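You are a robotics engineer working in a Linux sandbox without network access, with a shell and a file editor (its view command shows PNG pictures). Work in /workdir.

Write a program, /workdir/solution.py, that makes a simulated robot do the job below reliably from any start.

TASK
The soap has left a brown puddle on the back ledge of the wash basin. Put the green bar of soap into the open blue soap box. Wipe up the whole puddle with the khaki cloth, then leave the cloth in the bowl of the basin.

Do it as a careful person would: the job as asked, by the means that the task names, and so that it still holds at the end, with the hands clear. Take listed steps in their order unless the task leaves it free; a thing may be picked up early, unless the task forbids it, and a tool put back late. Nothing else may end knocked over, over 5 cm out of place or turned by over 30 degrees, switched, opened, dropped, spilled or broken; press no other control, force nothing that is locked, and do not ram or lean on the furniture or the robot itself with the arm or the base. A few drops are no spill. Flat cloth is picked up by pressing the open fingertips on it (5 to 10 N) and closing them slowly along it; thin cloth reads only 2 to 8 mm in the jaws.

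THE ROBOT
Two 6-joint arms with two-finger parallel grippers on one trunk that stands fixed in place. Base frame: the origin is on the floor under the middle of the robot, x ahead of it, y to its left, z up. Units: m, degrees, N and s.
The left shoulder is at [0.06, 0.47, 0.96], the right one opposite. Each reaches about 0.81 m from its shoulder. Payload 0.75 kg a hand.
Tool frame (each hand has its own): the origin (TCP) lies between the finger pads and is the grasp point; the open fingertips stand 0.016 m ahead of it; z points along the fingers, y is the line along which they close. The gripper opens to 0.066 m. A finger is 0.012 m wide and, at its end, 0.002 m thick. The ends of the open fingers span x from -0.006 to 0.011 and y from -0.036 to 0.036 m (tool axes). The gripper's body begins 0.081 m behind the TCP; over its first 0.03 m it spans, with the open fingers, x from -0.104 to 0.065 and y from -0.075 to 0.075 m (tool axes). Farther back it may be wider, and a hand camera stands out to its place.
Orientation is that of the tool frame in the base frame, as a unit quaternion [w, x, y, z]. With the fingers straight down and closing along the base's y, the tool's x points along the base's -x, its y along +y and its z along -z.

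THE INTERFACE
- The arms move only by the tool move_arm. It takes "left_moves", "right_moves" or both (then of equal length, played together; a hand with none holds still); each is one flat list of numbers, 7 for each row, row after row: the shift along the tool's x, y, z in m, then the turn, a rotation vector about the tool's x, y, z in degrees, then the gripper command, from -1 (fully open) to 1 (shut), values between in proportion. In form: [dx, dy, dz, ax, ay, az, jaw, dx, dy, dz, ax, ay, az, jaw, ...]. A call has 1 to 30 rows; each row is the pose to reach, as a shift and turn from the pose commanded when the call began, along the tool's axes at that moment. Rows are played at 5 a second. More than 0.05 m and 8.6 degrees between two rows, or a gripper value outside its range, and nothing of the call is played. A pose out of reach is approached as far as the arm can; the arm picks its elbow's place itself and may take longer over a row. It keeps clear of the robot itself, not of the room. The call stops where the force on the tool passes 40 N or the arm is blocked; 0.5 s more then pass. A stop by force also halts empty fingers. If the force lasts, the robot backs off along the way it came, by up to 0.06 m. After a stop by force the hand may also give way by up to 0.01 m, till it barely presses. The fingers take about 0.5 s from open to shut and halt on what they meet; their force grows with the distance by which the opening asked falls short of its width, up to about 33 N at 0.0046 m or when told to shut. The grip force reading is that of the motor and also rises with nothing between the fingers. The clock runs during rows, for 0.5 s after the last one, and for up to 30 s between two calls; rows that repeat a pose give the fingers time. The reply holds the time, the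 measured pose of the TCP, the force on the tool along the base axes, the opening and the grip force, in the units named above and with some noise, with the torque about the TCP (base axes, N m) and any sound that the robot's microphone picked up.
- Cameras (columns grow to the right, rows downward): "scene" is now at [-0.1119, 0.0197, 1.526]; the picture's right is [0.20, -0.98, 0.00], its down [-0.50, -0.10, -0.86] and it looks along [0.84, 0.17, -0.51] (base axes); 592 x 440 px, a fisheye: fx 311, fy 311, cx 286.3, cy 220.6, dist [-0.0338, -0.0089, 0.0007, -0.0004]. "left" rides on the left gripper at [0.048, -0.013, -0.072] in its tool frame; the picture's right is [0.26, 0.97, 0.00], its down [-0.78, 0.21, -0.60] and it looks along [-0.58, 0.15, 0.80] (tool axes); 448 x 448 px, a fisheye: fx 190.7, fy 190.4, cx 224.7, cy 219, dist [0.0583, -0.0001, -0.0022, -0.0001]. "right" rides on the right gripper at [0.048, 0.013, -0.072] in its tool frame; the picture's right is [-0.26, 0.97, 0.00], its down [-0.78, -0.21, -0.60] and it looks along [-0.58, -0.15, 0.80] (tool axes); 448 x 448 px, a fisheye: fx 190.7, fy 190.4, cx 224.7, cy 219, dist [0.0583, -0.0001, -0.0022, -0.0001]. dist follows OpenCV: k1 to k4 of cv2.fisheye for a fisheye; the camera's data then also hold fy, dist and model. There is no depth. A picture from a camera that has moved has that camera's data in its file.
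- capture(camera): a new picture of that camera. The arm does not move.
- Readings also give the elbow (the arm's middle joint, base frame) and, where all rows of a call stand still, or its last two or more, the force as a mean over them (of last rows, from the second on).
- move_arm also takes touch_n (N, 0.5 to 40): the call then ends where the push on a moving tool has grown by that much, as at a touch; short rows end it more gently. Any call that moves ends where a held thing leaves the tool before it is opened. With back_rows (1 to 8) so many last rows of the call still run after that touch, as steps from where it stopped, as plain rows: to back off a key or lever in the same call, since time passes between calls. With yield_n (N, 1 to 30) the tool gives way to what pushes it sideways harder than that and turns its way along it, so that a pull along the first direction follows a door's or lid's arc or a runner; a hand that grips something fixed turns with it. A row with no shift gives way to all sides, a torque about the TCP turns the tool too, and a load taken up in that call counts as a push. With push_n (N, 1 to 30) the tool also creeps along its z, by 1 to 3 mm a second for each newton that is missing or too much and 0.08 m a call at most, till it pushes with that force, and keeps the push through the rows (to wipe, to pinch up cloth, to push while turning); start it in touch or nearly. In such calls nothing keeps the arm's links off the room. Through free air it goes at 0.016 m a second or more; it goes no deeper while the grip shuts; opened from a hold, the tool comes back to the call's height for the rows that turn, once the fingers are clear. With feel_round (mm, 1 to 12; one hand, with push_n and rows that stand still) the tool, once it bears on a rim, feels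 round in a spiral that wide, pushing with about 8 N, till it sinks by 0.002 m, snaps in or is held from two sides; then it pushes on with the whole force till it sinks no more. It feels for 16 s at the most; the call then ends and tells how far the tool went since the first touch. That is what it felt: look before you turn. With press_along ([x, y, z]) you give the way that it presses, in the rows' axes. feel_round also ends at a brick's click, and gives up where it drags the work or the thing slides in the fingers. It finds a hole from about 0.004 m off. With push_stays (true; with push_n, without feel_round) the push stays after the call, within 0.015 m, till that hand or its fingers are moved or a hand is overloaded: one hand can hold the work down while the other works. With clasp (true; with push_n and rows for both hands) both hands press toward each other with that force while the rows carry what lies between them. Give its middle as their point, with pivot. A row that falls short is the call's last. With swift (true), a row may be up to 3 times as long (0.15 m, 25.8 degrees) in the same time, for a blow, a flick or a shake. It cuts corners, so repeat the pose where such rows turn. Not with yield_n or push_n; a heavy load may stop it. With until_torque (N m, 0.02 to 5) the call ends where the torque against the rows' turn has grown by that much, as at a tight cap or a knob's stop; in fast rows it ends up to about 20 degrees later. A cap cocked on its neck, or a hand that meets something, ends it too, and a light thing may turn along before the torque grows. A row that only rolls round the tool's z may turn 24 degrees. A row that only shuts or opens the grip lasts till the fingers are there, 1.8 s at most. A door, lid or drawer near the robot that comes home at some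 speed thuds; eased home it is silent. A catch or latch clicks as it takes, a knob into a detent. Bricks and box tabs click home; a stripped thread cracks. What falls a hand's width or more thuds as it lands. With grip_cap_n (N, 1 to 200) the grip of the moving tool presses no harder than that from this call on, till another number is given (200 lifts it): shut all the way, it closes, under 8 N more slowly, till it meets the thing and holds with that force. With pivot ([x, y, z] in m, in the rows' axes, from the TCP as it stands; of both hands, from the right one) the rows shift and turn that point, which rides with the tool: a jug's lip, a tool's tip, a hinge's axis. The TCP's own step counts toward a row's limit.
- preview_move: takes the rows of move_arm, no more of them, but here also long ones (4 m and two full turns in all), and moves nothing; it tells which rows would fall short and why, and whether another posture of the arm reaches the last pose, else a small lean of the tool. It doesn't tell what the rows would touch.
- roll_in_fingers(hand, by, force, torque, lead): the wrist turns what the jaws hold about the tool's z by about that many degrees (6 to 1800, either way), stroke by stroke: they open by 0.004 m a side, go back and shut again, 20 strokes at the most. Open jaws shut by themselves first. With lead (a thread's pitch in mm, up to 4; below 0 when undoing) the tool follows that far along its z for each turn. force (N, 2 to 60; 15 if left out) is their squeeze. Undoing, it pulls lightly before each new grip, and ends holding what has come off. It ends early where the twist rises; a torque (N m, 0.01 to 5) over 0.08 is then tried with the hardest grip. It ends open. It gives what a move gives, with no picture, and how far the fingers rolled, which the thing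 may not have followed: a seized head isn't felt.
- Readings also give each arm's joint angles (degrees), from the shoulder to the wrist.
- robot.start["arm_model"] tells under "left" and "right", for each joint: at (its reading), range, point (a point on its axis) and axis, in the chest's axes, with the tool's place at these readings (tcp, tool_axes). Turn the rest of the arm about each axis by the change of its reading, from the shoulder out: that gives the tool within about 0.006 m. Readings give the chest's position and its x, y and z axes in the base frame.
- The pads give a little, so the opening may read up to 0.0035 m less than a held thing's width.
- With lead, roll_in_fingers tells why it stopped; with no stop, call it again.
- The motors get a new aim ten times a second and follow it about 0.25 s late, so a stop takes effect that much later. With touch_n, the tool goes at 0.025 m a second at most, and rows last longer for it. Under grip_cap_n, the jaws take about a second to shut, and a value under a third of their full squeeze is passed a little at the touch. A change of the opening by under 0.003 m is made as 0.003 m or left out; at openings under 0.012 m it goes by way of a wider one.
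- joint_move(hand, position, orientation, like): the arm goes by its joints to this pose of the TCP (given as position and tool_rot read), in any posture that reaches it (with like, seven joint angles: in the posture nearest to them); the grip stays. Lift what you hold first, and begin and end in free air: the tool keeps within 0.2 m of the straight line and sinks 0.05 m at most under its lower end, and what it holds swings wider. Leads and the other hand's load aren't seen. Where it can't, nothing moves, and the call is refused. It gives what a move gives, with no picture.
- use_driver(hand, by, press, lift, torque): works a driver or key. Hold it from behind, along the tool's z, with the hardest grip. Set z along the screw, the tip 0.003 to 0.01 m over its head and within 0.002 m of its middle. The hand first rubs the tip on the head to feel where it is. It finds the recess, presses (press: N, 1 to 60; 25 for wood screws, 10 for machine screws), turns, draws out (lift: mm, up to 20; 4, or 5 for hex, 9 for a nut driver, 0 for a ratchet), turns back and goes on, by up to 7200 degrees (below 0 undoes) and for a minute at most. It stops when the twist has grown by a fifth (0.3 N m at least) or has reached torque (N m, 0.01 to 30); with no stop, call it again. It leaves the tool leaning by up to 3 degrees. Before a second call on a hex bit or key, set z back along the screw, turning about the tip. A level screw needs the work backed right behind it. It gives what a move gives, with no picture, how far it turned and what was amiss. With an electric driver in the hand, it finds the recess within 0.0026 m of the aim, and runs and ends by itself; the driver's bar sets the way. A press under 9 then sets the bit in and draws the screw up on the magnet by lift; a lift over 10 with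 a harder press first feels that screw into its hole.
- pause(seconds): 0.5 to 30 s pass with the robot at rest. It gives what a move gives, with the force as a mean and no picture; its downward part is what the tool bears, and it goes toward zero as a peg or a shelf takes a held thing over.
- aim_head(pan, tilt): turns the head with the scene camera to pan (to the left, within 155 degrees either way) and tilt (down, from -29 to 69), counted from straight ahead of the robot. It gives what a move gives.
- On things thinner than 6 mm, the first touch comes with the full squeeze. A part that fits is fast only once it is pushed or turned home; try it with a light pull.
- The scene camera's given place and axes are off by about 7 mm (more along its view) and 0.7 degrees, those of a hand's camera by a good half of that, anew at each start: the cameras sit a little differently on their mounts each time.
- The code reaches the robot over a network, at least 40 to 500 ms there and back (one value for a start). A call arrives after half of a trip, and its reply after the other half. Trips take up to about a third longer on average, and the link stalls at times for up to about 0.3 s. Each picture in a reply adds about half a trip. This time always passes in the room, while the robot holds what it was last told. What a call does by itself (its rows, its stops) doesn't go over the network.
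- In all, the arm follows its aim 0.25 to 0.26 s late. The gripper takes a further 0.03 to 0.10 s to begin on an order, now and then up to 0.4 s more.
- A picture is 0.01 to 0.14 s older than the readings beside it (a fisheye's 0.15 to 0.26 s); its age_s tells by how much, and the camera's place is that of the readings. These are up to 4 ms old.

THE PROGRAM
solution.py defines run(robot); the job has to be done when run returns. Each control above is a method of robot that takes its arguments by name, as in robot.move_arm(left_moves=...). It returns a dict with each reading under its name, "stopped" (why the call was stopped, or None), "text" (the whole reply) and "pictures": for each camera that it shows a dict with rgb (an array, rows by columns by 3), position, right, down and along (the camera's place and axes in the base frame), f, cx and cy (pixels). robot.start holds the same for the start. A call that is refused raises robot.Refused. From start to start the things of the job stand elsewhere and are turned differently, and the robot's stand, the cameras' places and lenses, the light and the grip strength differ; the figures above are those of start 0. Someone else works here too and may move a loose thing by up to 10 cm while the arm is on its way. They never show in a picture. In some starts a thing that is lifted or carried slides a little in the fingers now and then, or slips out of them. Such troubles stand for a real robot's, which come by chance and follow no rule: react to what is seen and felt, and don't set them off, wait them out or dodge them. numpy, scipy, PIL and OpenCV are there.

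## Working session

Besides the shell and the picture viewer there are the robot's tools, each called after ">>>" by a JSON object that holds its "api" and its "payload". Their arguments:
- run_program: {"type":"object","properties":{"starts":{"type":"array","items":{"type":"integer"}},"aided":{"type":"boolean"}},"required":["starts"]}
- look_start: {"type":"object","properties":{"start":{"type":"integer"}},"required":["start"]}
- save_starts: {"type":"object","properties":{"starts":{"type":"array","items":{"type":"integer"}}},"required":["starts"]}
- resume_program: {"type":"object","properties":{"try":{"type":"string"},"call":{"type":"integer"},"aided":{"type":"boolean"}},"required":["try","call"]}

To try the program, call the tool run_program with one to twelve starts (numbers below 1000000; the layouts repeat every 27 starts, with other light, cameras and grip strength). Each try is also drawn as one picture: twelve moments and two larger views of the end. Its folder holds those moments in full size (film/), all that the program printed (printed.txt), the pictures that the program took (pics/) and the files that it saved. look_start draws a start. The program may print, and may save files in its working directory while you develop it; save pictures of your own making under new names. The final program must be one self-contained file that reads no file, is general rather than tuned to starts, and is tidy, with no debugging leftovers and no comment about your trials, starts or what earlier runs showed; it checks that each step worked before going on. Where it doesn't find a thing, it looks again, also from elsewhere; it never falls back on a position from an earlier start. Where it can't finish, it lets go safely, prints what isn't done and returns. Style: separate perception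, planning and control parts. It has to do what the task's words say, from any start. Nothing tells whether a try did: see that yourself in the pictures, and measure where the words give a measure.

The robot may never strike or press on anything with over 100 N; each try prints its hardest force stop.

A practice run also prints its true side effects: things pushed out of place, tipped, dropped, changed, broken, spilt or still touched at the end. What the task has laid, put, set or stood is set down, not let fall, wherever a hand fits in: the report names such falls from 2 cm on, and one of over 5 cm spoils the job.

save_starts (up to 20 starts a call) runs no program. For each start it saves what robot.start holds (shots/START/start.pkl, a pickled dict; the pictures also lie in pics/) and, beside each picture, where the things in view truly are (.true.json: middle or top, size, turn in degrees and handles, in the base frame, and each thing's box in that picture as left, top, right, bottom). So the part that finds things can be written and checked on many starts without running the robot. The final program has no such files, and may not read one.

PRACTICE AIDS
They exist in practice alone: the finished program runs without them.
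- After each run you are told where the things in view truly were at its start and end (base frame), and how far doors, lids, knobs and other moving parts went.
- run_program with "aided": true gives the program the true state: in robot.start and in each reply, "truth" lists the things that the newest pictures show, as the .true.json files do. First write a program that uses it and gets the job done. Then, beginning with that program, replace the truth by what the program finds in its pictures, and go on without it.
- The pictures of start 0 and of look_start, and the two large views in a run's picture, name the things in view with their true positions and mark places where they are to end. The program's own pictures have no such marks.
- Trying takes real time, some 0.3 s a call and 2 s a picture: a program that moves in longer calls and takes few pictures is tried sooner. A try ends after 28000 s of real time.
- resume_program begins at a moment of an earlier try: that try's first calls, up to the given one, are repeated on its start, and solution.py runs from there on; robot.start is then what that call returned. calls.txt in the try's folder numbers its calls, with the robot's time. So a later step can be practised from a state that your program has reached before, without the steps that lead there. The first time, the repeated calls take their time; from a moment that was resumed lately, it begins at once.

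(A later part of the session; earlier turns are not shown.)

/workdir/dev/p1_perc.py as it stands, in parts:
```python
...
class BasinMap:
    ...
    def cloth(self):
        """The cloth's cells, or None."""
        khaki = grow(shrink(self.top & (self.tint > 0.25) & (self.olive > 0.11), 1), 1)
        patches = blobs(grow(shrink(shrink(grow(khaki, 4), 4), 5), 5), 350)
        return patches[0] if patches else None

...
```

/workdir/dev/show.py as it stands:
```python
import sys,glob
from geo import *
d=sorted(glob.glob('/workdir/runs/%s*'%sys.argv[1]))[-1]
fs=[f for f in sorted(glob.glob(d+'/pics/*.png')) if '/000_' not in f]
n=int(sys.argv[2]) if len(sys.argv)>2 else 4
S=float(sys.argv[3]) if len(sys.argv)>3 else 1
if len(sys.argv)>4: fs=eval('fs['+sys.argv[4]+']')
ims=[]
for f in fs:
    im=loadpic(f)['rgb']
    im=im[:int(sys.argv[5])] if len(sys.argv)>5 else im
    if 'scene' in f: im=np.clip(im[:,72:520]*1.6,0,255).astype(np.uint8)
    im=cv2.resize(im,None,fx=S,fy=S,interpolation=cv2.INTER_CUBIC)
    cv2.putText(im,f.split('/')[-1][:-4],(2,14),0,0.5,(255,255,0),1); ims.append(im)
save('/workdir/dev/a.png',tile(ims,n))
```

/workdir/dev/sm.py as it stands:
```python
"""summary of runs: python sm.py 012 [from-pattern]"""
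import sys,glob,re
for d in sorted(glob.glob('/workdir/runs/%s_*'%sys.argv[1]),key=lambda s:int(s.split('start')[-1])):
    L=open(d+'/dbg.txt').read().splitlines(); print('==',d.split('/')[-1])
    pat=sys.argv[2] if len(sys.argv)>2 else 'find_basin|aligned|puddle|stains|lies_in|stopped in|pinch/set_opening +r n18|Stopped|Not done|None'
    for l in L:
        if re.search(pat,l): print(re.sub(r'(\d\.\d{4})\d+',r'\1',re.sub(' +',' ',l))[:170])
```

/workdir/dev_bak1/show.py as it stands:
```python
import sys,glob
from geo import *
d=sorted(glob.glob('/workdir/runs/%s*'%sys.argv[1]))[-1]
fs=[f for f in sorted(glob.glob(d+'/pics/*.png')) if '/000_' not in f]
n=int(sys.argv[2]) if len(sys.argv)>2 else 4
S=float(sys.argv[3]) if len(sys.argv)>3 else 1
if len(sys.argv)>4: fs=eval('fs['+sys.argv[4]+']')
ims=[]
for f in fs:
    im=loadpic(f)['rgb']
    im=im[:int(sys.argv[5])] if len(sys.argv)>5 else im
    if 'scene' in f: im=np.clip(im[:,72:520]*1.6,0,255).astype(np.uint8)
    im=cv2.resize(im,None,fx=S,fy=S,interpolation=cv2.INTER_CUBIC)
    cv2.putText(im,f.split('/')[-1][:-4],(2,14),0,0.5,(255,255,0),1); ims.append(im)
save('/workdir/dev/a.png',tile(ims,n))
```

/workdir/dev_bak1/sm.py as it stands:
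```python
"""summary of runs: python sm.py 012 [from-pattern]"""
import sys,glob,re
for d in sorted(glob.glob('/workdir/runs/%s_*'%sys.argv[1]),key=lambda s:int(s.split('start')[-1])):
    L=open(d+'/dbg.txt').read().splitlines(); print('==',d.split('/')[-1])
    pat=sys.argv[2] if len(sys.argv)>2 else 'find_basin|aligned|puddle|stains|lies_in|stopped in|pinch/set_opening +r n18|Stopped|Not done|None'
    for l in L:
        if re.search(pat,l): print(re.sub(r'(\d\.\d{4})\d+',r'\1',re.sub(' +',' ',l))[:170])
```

>>> {"api": "run_program", "payload": {"starts": [52,19,16,6,11,50], "aided": true}}

```text
start 52: the program ran to its end; ended at 146 s after 94 calls; force stops 0; side effects: none; picture: runs/015_start52/film.png
truly, at the start (base frame, m): bar of soap middle [0.404, 0.033, 0.701], turned 36.0 degrees; blue soap box top [0.51, 0.107, 0.691], turned -104.0 degrees; khaki wiping cloth middle [0.671, -0.247, 0.854], its own corners [[0.607, -0.287, 0.854], [0.62, -0.31, 0.852], [0.625, -0.304, 0.858], [0.613, -0.285, 0.853]], 28% lying open; wash basin top [0.505, -0.347, 0.766], turned -90.0 degrees; basin tap lever middle [0.686, -0.347, 0.978], turned to 0.0 degrees (shut 0.0, open 90.0); soap box lid middle [0.68, -0.45, 1.122], turned -90.0 degrees; storage box lid middle [0.459, 0.096, 0.685], turned -79.0 degrees; soap box middle [0.51, 0.107, 0.699], turned -104.0 degrees
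truly, at the end (base frame, m): bar of soap middle [0.526, 0.096, 0.704], turned 98.0 degrees; blue soap box top [0.523, 0.095, 0.691], turned -82.0 degrees; khaki wiping cloth middle [0.504, -0.368, 0.772], its own corners [[0.439, -0.43, 0.786], [0.473, -0.294, 0.769], [0.479, -0.308, 0.765], [0.451, -0.432, 0.781]], 26% lying open; wash basin top [0.505, -0.347, 0.766], turned -90.0 degrees; soap box lid middle [0.68, -0.45, 1.122], turned -90.0 degrees; basin tap lever middle [0.686, -0.347, 0.978], turned to 0.0 degrees (shut 0.0, open 90.0); storage box lid middle [0.459, 0.096, 0.685], turned -79.0 degrees; soap box middle [0.523, 0.095, 0.699], turned -82.0 degrees
truly, parts that move: basin tap lever turns from 0 (shut) to 90 (open) degrees: 0 at the start, 0 to 0 on the way, 0 at the end; peg jaw turns from 0 (shut) to 14 (open) degrees: -0 at the start, -0 to -0 on the way, -0 at the end; peg jaw turns from 0 (shut) to 14 (open) degrees: -0 at the start, -0 to -0 on the way, -0 at the end; peg jaw turns from 0 (shut) to 14 (open) degrees: -0 at the start, -0 to -0 on the way, -0 at the end; peg jaw turns from 0 (shut) to 14 (open) degrees: -0 at the start, -0 to -0 on the way, -0 at the end; peg jaw turns from 0 (shut) to 14 (open) degrees: -0 at the start, -0 to -0 on the way, -0 at the end; peg jaw turns from 0 (shut) to 14 (open) degrees: -0 at the start, -0 to -0 on the way, -0 at the end; peg jaw turns from 0 (shut) to 14 (open) degrees: -0 at the start, -0 to -0 on the way, -0 at the end
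Done.

start 19: the program ran to its end; ended at 148 s after 88 calls; force stops 0; side effects: none; picture: runs/015_start19/film.png
truly, at the start (base frame, m): bar of soap middle [0.418, 0.057, 0.701], turned 73.0 degrees; blue soap box top [0.526, 0.123, 0.693], turned 93.0 degrees; khaki wiping cloth middle [0.671, -0.247, 0.854], its own corners [[0.607, -0.287, 0.854], [0.619, -0.31, 0.852], [0.625, -0.304, 0.858], [0.613, -0.285, 0.853]], 28% lying open; wash basin top [0.505, -0.347, 0.766], turned -90.0 degrees; storage box lid middle [0.459, 0.096, 0.685], turned -79.0 degrees; basin tap lever middle [0.686, -0.347, 0.978], turned to 0.0 degrees (shut 0.0, open 90.0); soap box middle [0.526, 0.123, 0.701], turned 93.0 degrees
truly, at the end (base frame, m): bar of soap middle [0.535, 0.121, 0.706], turned 97.0 degrees; blue soap box top [0.535, 0.123, 0.694], turned 95.0 degrees; khaki wiping cloth middle [0.492, -0.374, 0.78], its own corners [[0.438, -0.422, 0.785], [0.472, -0.352, 0.765], [0.472, -0.345, 0.766], [0.44, -0.414, 0.782]], 15% lying open; wash basin top [0.505, -0.347, 0.766], turned -90.0 degrees; soap box lid middle [0.68, -0.45, 1.122], turned -90.0 degrees; basin tap lever middle [0.686, -0.347, 0.978], turned to 0.0 degrees (shut 0.0, open 90.0); storage box lid middle [0.459, 0.096, 0.685], turned -79.0 degrees; soap box middle [0.534, 0.123, 0.702], turned 95.0 degrees
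truly, parts that move: basin tap lever turns from 0 (shut) to 90 (open) degrees: 0 at the start, 0 to 0 on the way, 0 at the end; peg jaw turns from 0 (shut) to 14 (open) degrees: -0 at the start, -0 to -0 on the way, -0 at the end; peg jaw turns from 0 (shut) to 14 (open) degrees: -0 at the start, -0 to -0 on the way, -0 at the end; peg jaw turns from 0 (shut) to 14 (open) degrees: -0 at the start, -0 to -0 on the way, -0 at the end; peg jaw turns from 0 (shut) to 14 (open) degrees: -0 at the start, -0 to -0 on the way, -0 at the end; peg jaw turns from 0 (shut) to 14 (open) degrees: -0 at the start, -0 to -0 on the way, -0 at the end; peg jaw turns from 0 (shut) to 14 (open) degrees: -0 at the start, -0 to -0 on the way, -0 at the end; peg jaw turns from 0 (shut) to 14 (open) degrees: -0 at the start, -0 to -0 on the way, -0 at the end
Done.

start 16: the program ran to its end; ended at 170 s after 88 calls; force stops 0; side effects: none; picture: runs/015_start16/film.png
truly, at the start (base frame, m): bar of soap middle [0.33, 0.037, 0.701], turned -79.0 degrees; blue soap box top [0.468, 0.123, 0.693], turned -86.0 degrees; khaki wiping cloth middle [0.621, -0.247, 0.854], its own corners [[0.557, -0.287, 0.854], [0.569, -0.31, 0.852], [0.575, -0.304, 0.858], [0.563, -0.285, 0.853]], 28% lying open; wash basin top [0.455, -0.347, 0.766], turned -90.0 degrees; basin tap lever middle [0.636, -0.347, 0.978], turned to 0.0 degrees (shut 0.0, open 90.0); soap box lid middle [0.63, -0.45, 1.122], turned -90.0 degrees; storage box lid middle [0.409, 0.096, 0.685], turned -79.0 degrees; soap box middle [0.468, 0.123, 0.701], turned -86.0 degrees
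truly, at the end (base frame, m): bar of soap middle [0.478, 0.124, 0.706], turned -80.0 degrees; blue soap box top [0.479, 0.124, 0.693], turned -81.0 degrees; khaki wiping cloth middle [0.44, -0.366, 0.777], its own corners [[0.381, -0.418, 0.794], [0.395, -0.307, 0.777], [0.407, -0.361, 0.771], [0.414, -0.397, 0.773]], 19% lying open; wash basin top [0.455, -0.347, 0.766], turned -90.0 degrees; soap box lid middle [0.63, -0.45, 1.122], turned -90.0 degrees; basin tap lever middle [0.636, -0.347, 0.978], turned to 0.0 degrees (shut 0.0, open 90.0); storage box lid middle [0.41, 0.096, 0.685], turned -79.0 degrees; soap box middle [0.479, 0.124, 0.701], turned -81.0 degrees
truly, parts that move: basin tap lever turns from 0 (shut) to 90 (open) degrees: 0 at the start, 0 to 0 on the way, 0 at the end; peg jaw turns from 0 (shut) to 14 (open) degrees: -0 at the start, -0 to -0 on the way, -0 at the end; peg jaw turns from 0 (shut) to 14 (open) degrees: -0 at the start, -0 to -0 on the way, -0 at the end; peg jaw turns from 0 (shut) to 14 (open) degrees: -0 at the start, -0 to -0 on the way, -0 at the end; peg jaw turns from 0 (shut) to 14 (open) degrees: -0 at the start, -0 to -0 on the way, -0 at the end; peg jaw turns from 0 (shut) to 14 (open) degrees: -0 at the start, -0 to -0 on the way, -0 at the end; peg jaw turns from 0 (shut) to 14 (open) degrees: -0 at the start, -0 to -0 on the way, -0 at the end; peg jaw turns from 0 (shut) to 14 (open) degrees: -0 at the start, -0 to -0 on the way, -0 at the end
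Done.

start 6: the program ran to its end; ended at 183 s after 89 calls; force stops 0; side effects: none; picture: runs/015_start6/film.png
truly, at the start (base frame, m): bar of soap middle [0.399, 0.033, 0.702], turned -54.0 degrees; blue soap box top [0.517, 0.094, 0.691], turned 88.0 degrees; khaki wiping cloth middle [0.671, -0.247, 0.854], its own corners [[0.607, -0.287, 0.854], [0.62, -0.31, 0.852], [0.625, -0.304, 0.858], [0.613, -0.285, 0.853]], 28% lying open; wash basin top [0.505, -0.347, 0.766], turned -90.0 degrees; basin tap lever middle [0.686, -0.347, 0.978], turned to 0.0 degrees (shut 0.0, open 90.0); storage box lid middle [0.459, 0.096, 0.685], turned -78.0 degrees; soap box lid middle [0.68, -0.45, 1.122], turned -90.0 degrees; soap box middle [0.517, 0.094, 0.699], turned 88.0 degrees
truly, at the end (base frame, m): bar of soap middle [0.527, 0.095, 0.704], turned 102.0 degrees; blue soap box top [0.526, 0.098, 0.691], turned 102.0 degrees; khaki wiping cloth middle [0.485, -0.37, 0.779], its own corners [[0.433, -0.424, 0.793], [0.428, -0.404, 0.791], [0.435, -0.396, 0.786], [0.432, -0.393, 0.789]], 17% lying open; wash basin top [0.505, -0.347, 0.766], turned -90.0 degrees; soap box lid middle [0.68, -0.45, 1.122], turned -90.0 degrees; basin tap lever middle [0.686, -0.347, 0.978], turned to 0.0 degrees (shut 0.0, open 90.0); storage box lid middle [0.459, 0.096, 0.685], turned -78.0 degrees; soap box middle [0.526, 0.098, 0.699], turned 102.0 degrees
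truly, parts that move: basin tap lever turns from 0 (shut) to 90 (open) degrees: 0 at the start, 0 to 0 on the way, 0 at the end; peg jaw turns from 0 (shut) to 14 (open) degrees: -0 at the start, -0 to -0 on the way, -0 at the end; peg jaw turns from 0 (shut) to 14 (open) degrees: -0 at the start, -0 to -0 on the way, -0 at the end; peg jaw turns from 0 (shut) to 14 (open) degrees: -0 at the start, -0 to -0 on the way, -0 at the end; peg jaw turns from 0 (shut) to 14 (open) degrees: -0 at the start, -0 to -0 on the way, -0 at the end; peg jaw turns from 0 (shut) to 14 (open) degrees: -0 at the start, -0 to -0 on the way, -0 at the end; peg jaw turns from 0 (shut) to 14 (open) degrees: -0 at the start, -0 to -0 on the way, -0 at the end; peg jaw turns from 0 (shut) to 14 (open) degrees: -0 at the start, -0 to -0 on the way, -0 at the end
Done.

start 11: the program ran to its end; ended at 146 s after 89 calls; force stops 0; side effects: none; picture: runs/015_start11/film.png
truly, at the start (base frame, m): bar of soap middle [0.397, 0.019, 0.703], turned -83.0 degrees; blue soap box top [0.5, 0.109, 0.691], turned 57.0 degrees; khaki wiping cloth middle [0.671, -0.247, 0.854], its own corners [[0.607, -0.287, 0.854], [0.619, -0.31, 0.852], [0.625, -0.304, 0.858], [0.613, -0.285, 0.853]], 28% lying open; wash basin top [0.505, -0.347, 0.766], turned -90.0 degrees; basin tap lever middle [0.686, -0.347, 0.978], turned to 0.0 degrees (shut 0.0, open 90.0); soap box lid middle [0.68, -0.45, 1.122], turned -90.0 degrees; storage box lid middle [0.459, 0.096, 0.685], turned -79.0 degrees; soap box middle [0.5, 0.109, 0.699], turned 57.0 degrees
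truly, at the end (base frame, m): bar of soap middle [0.501, 0.112, 0.704], turned -123.0 degrees; blue soap box top [0.5, 0.111, 0.691], turned 57.0 degrees; khaki wiping cloth middle [0.486, -0.371, 0.777], its own corners [[0.43, -0.401, 0.795], [0.465, -0.371, 0.768], [0.432, -0.393, 0.79], [0.429, -0.387, 0.79]], 19% lying open; wash basin top [0.505, -0.347, 0.766], turned -90.0 degrees; soap box lid middle [0.68, -0.45, 1.122], turned -90.0 degrees; basin tap lever middle [0.686, -0.347, 0.978], turned to 0.0 degrees (shut 0.0, open 90.0); storage box lid middle [0.459, 0.096, 0.685], turned -78.0 degrees; soap box middle [0.5, 0.111, 0.699], turned 57.0 degrees
truly, parts that move: basin tap lever turns from 0 (shut) to 90 (open) degrees: 0 at the start, 0 to 0 on the way, 0 at the end; peg jaw turns from 0 (shut) to 14 (open) degrees: -0 at the start, -0 to -0 on the way, -0 at the end; peg jaw turns from 0 (shut) to 14 (open) degrees: -0 at the start, -0 to -0 on the way, -0 at the end; peg jaw turns from 0 (shut) to 14 (open) degrees: -0 at the start, -0 to -0 on the way, -0 at the end; peg jaw turns from 0 (shut) to 14 (open) degrees: -0 at the start, -0 to -0 on the way, -0 at the end; peg jaw turns from 0 (shut) to 14 (open) degrees: -0 at the start, -0 to -0 on the way, -0 at the end; peg jaw turns from 0 (shut) to 14 (open) degrees: -0 at the start, -0 to -0 on the way, -0 at the end; peg jaw turns from 0 (shut) to 14 (open) degrees: -0 at the start, -0 to -0 on the way, -0 at the end
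Done.

start 50: the program ran to its end; ended at 121 s after 70 calls; force stops 1, the hardest at 40 N; side effects: soap box was pushed out of place; soap was dropped, not set down; soap box was dropped, not set down; picture: runs/015_start50/film.png
truly, at the start (base frame, m): bar of soap middle [0.383, 0.123, 0.702], turned 17.0 degrees; blue soap box top [0.502, 0.093, 0.691], turned -91.0 degrees; khaki wiping cloth middle [0.671, -0.247, 0.854], its own corners [[0.607, -0.287, 0.854], [0.619, -0.31, 0.852], [0.625, -0.304, 0.858], [0.613, -0.285, 0.853]], 28% lying open; wash basin top [0.505, -0.347, 0.766], turned -90.0 degrees; storage box lid middle [0.459, 0.096, 0.685], turned -79.0 degrees; soap box middle [0.502, 0.093, 0.699], turned -91.0 degrees; basin tap lever middle [0.686, -0.347, 0.978], turned to 0.0 degrees (shut 0.0, open 90.0)
truly, at the end (base frame, m): bar of soap middle [0.395, 0.087, 0.704], turned 94.0 degrees; blue soap box top [0.404, 0.085, 0.691], turned -85.0 degrees; khaki wiping cloth middle [0.671, -0.247, 0.854], its own corners [[0.607, -0.287, 0.854], [0.619, -0.31, 0.852], [0.625, -0.304, 0.858], [0.613, -0.285, 0.853]], 28% lying open; wash basin top [0.505, -0.347, 0.766], turned -90.0 degrees; soap box lid middle [0.68, -0.45, 1.122], turned -90.0 degrees; basin tap lever middle [0.686, -0.347, 0.978], turned to 0.0 degrees (shut 0.0, open 90.0); soap box middle [0.404, 0.085, 0.699], turned -85.0 degrees; storage box lid middle [0.458, 0.096, 0.685], turned -79.0 degrees
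truly, parts that move: basin tap lever turns from 0 (shut) to 90 (open) degrees: 0 at the start, 0 to 0 on the way, 0 at the end; peg jaw turns from 0 (shut) to 14 (open) degrees: -0 at the start, -0 to -0 on the way, -0 at the end; peg jaw turns from 0 (shut) to 14 (open) degrees: -0 at the start, -0 to -0 on the way, -0 at the end; peg jaw turns from 0 (shut) to 14 (open) degrees: -0 at the start, -0 to -0 on the way, -0 at the end; peg jaw turns from 0 (shut) to 14 (open) degrees: -0 at the start, -0 to -0 on the way, -0 at the end; peg jaw turns from 0 (shut) to 14 (open) degrees: -0 at the start, -0 to -0 on the way, -0 at the end; peg jaw turns from 0 (shut) to 14 (open) degrees: -0 at the start, -0 to -0 on the way, -0 at the end; peg jaw turns from 0 (shut) to 14 (open) degrees: -0 at the start, -0 to -0 on the way, -0 at the end
Stopped: the soap box was not found again.
Not done: put the soap into its box; wipe up the puddle and leave the cloth in the bowl.
```

```bash
cd /workdir/dev; python sm.py 015 'HACK|roll|stains|pinch/set_opening +r n18'; cat > sl.sh <<'E'
grep -v "mount_e" /workdir/runs/$1/dbg.txt | sed -E 's/ +/ /g; s/cloth.*top [0-9.]* //; s/move\/travel //' | cut -c1-140
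E
sh sl.sh 015_start50 | sed -n '/HACK/,$p' | head -60; python show.py 015_start50 5 0.7 6:16
```

```text
== 015_start6
HACK dropped at 0.45
 camera_roll -> [-5.1 -0. -0. ]
 aligned_basin -> [ 0.7405 -0.355 0.85 ] yaw 0 edges True True roll now -0.0
 61 115.6 pinch/set_opening r n18 p[ 0.6633 -0.2308 0.8717] o0.0059 F[ 2 1 11] {'push_n': 7} 
 stains -> view 0.96 brown 0.00 cm2
 stains -> view 0.93 brown 0.00 cm2
== 015_start11
HACK dropped at 0.6
 camera_roll -> [ 4.2 -0.1 0. ]
 aligned_basin -> [ 0.7404 -0.3401 0.85 ] yaw -1 edges True True roll now 1.2
 61 89.9 pinch/set_opening r n18 p[ 0.6632 -0.2201 0.8748] o0.0073 F[-5 -2 11] {'push_n': 7} 
 stains -> view 0.96 brown 0.00 cm2
 stains -> view 0.88 brown 0.00 cm2
== 015_start16
HACK dropped at 0.6
 camera_roll -> [-5.4 -0. -0. ]
 aligned_basin -> [ 0.679 -0.364 0.85 ] yaw 0 edges True True roll now -0.0
 60 105.7 pinch/set_opening r n18 p[ 0.6027 -0.2414 0.8694] o0.0046 F[ 2 1 11] {'push_n': 7} 
 stains -> view 0.99 brown 0.00 cm2
 stains -> view 0.92 brown 0.00 cm2
== 015_start19
HACK dropped at 0.45
 camera_roll -> [4.5 0.1 0. ]
 aligned_basin -> [ 0.7406 -0.3404 0.85 ] yaw 1 edges True True roll now 0.8
 60 90.7 pinch/set_opening r n18 p[ 0.6611 -0.2207 0.875 ] o0.0067 F[-6 -3 11] {'push_n': 7} 
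 stains -> view 0.97 brown 0.00 cm2
 stains -> view 0.93 brown 0.00 cm2
== 015_start50
HACK dropped at 0.9
== 015_start52
HACK dropped at 0.6
 camera_roll -> [6.6 0.1 0. ]
 aligned_basin -> [ 0.7583 -0.327 0.85 ] yaw 1 edges True True roll now 1.1
 66 90.0 pinch/set_opening r n18 p[ 0.6736 -0.2149 0.877 ] o0.0076 F[ 8 4 11] {'push_n': 7} 
 stains -> view 0.95 brown 0.00 cm2
 stains -> view 0.87 brown 0.00 cm2
HACK dropped at 0.9
 18 30.4 withdraw/set_opening l n 6 p[0.4912 0.0976 0.7535] o0.0659 F[-6 4 4] 
 19 32.5 l n 7 p[0.4909 0.0984 0.8145] o0.0659 F[ -2 3 -10] 
 20 33.9 l n 4 p[0.4493 0.1386 0.8555] o0.0659 F[ 18 -16 -5] 
 21 survey/look_down/hand cap left soap[0.509, 0.097, 0.704] 85.0/11 box[0.5, 0.093, 0.699] -92.0/0
 find_body -> soap [0.5101 0.088 0.6988] yaw 79 tool [ 33.2 -69.5 157.3]
 find_body -> box [0.4983 0.0858 0.7006] yaw 82 tool [ 38.3 -58.7 155.3]
 22 36.7 l n 6 p[0.5161 0.093 0.7702] o0.0659 F[-14 11 4] 
 23 run/take/hand cap left soap[0.509, 0.097, 0.704] 85.0/11 box[0.5, 0.093, 0.699] -92.0/0
 find_body -> soap [0.5099 0.0936 0.7024] yaw 80 tool [-4.4 15.5 65.8]
 24 38.6 l n 3 p[0.516 0.0982 0.742 ] o0.0659 F[-24 18 6] 
 25 run/take/hand cap left soap[0.509, 0.097, 0.704] 85.0/11 box[0.5, 0.093, 0.699] -92.0/0
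 find_body -> soap [0.5077 0.093 0.7029] yaw 79 tool [ 5.3 10.6 38.2]
 26 40.4 l n 4 p[0.5146 0.097 0.7152] o0.0659 F[-4 6 6] 
 27 run/take/hand cap left soap[0.509, 0.097, 0.704] 85.0/11 box[0.5, 0.093, 0.699] -92.0/0
 find_body -> soap [0.5063 0.0918 0.7031] yaw 79 tool [ 6.2 8.4 11.3]
 28 72.2 take/set_opening l n10 p[0.5149 0.0963 0.7143] o0.0474 F[-18 16 8] 
 29 74.1 l n 6 p[0.5115 0.0979 0.74 ] o0.0473 F[ 23 -18 -13] 
 30 75.2 l n 2 p[0.5139 0.0977 0.7503] o0.0473 F[ 26 -22 -10] 
 31 76.3 l n 2 p[0.499 0.0923 0.7523] o0.0472 F[ 25 -21 -10] 
 32 run/carry/hand cap left soap[0.5, 0.091, 0.744] 89.0/6 box[0.489, 0.089, 0.737] -91.0/0
 find_body -> box [0.4888 0.0846 0.7311] yaw 83 tool [ 8.1 11.1 20.2]
 find_body -> soap [0.4983 0.0857 0.7416] yaw -99 tool [ 6.3 0.9 10.4]
 33 78.4 l n 4 p[0.4976 0.0911 0.7829] o0.0472 F[10 -7 -9] 
 34 79.7 l n 3 p[0.4928 0.0896 0.7915] o0.0472 F[-24 22 1] 
 35 80.8 l n 2 p[0.4914 0.0897 0.7867] o0.0472 F[ 7 -4 6] 
 36 run/carry/hand cap left soap[0.491, 0.089, 0.779] 89.0/10 box[0.48, 0.087, 0.772] -91.0/5
 find_body -> box [0.4801 0.0833 0.7654] yaw 84 tool [ 8. 11. 20.9]
 find_body -> soap [0.4899 0.0838 0.7762] yaw -98 tool [ 6.4 1.2 10.2]
 37 83.2 l n 6 p[0.4896 0.0909 0.8113] o0.0472 F[ -2 2 -11] 
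 38 84.4 l n 2 p[0.4838 0.0884 0.8226] o0.0472 F[ 28 -24 -5] 
 39 run/carry/hand cap left soap[0.484, 0.087, 0.815] 89.0/10 box[0.472, 0.085, 0.808] -90.0/5
 find_body -> box [0.4717 0.0824 0.8016] yaw 85 tool [ 7.5 11.4 20.7]
 find_body -> soap [0.4821 0.0824 0.8122] yaw -98 tool [ 6.3 1. 10.1]
 40 86.3 l n 4 p[0.484 0.0881 0.8548] o0.0472 F[ 6 -5 -9] 
 41 87.4 l n 2 p[0.4737 0.0889 0.8567] o0.0472 F[ 26 -25 -3] 
 42 run/carry/hand cap left soap[0.473, 0.087, 0.849] 91.0/10 box[0.462, 0.085, 0.842] -89.0/5
 find_body -> box [0.4622 0.0825 0.8357] yaw 86 tool [ 7.6 11.4 20.8]
 find_body -> soap [0.4724 0.0829 0.8463] yaw -96 tool [ 6.3 1.2 10.2]
 43 89.4 l n 4 p[0.4733 0.0887 0.8857] o0.0472 F[ -2 1 -11] 
 44 90.5 l n 2 p[0.4647 0.0886 0.8922] o0.0470 F[ 27 -24 -1] 
 45 run/carry/hand cap left soap[0.464, 0.087, 0.885] 92.0/10 box[0.453, 0.085, 0.877] -88.0/5
 find_body -> box [0.4532 0.0824 0.8707] yaw 87 tool [ 7.5 11.2 20.8]
 find_body -> soap [0.4634 0.083 0.8816] yaw -95 tool [6.2 1. 9.9]
 46 92.5 l n 4 p[0.4632 0.089 0.9228] o0.0470 F[ -1 1 -10] 
 47 93.5 l n 2 p[0.4552 0.0884 0.9257] o0.0470 F[ 27 -25 3] 
 48 run/carry/hand cap left soap[0.455, 0.087, 0.918] 92.0/10 box[0.444, 0.085, 0.911] -88.0/5
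 find_body -> box [0.4435 0.0821 0.9045] yaw 87 tool [ 7.4 11.2 20.9]
 find_body -> soap [0.4537 0.0826 0.9156] yaw -94 tool [6.2 1. 9.9]
 49 95.5 l n 4 p[0.4546 0.0888 0.9589] o0.0470 F[-23 22 -10] 
 50 96.6 l n 2 p[0.447 0.0878 0.9577] o0.0470 F[ 27 -26 4] 
 51 run/carry/hand cap left soap[0.446, 0.086, 0.951] 93.0/10 box[0.435, 0.084, 0.943] -87.0/5
 find_body -> box [0.4355 0.0814 0.9366] yaw 88 tool [ 7.4 11.1 20.6]
 find_body -> soap [0.4457 0.0821 0.9473] yaw -93 tool [ 6.2 1. 10. ]
 52 98.6 l n 4 p[0.446 0.087 0.9921] o0.0470 F[-24 25 -12] 
 53 99.6 l n 2 p[0.4379 0.0876 0.989 ] o0.0470 F[ 28 -28 8] 
 54 run/carry/hand cap left soap[0.437, 0.086, 0.982] 94.0/10 box[0.426, 0.084, 0.974] -86.0/5
 find_body -> box [0.4265 0.0809 0.9679] yaw 89 tool [ 7.4 11.1 20.6]
 find_body -> soap [0.4366 0.0818 0.9785] yaw -92 tool [ 6.2 1. 10. ]
 55 101.5 l n 4 p[0.4367 0.0876 1.0213] o0.0470 F[-24 26 -14] 
```

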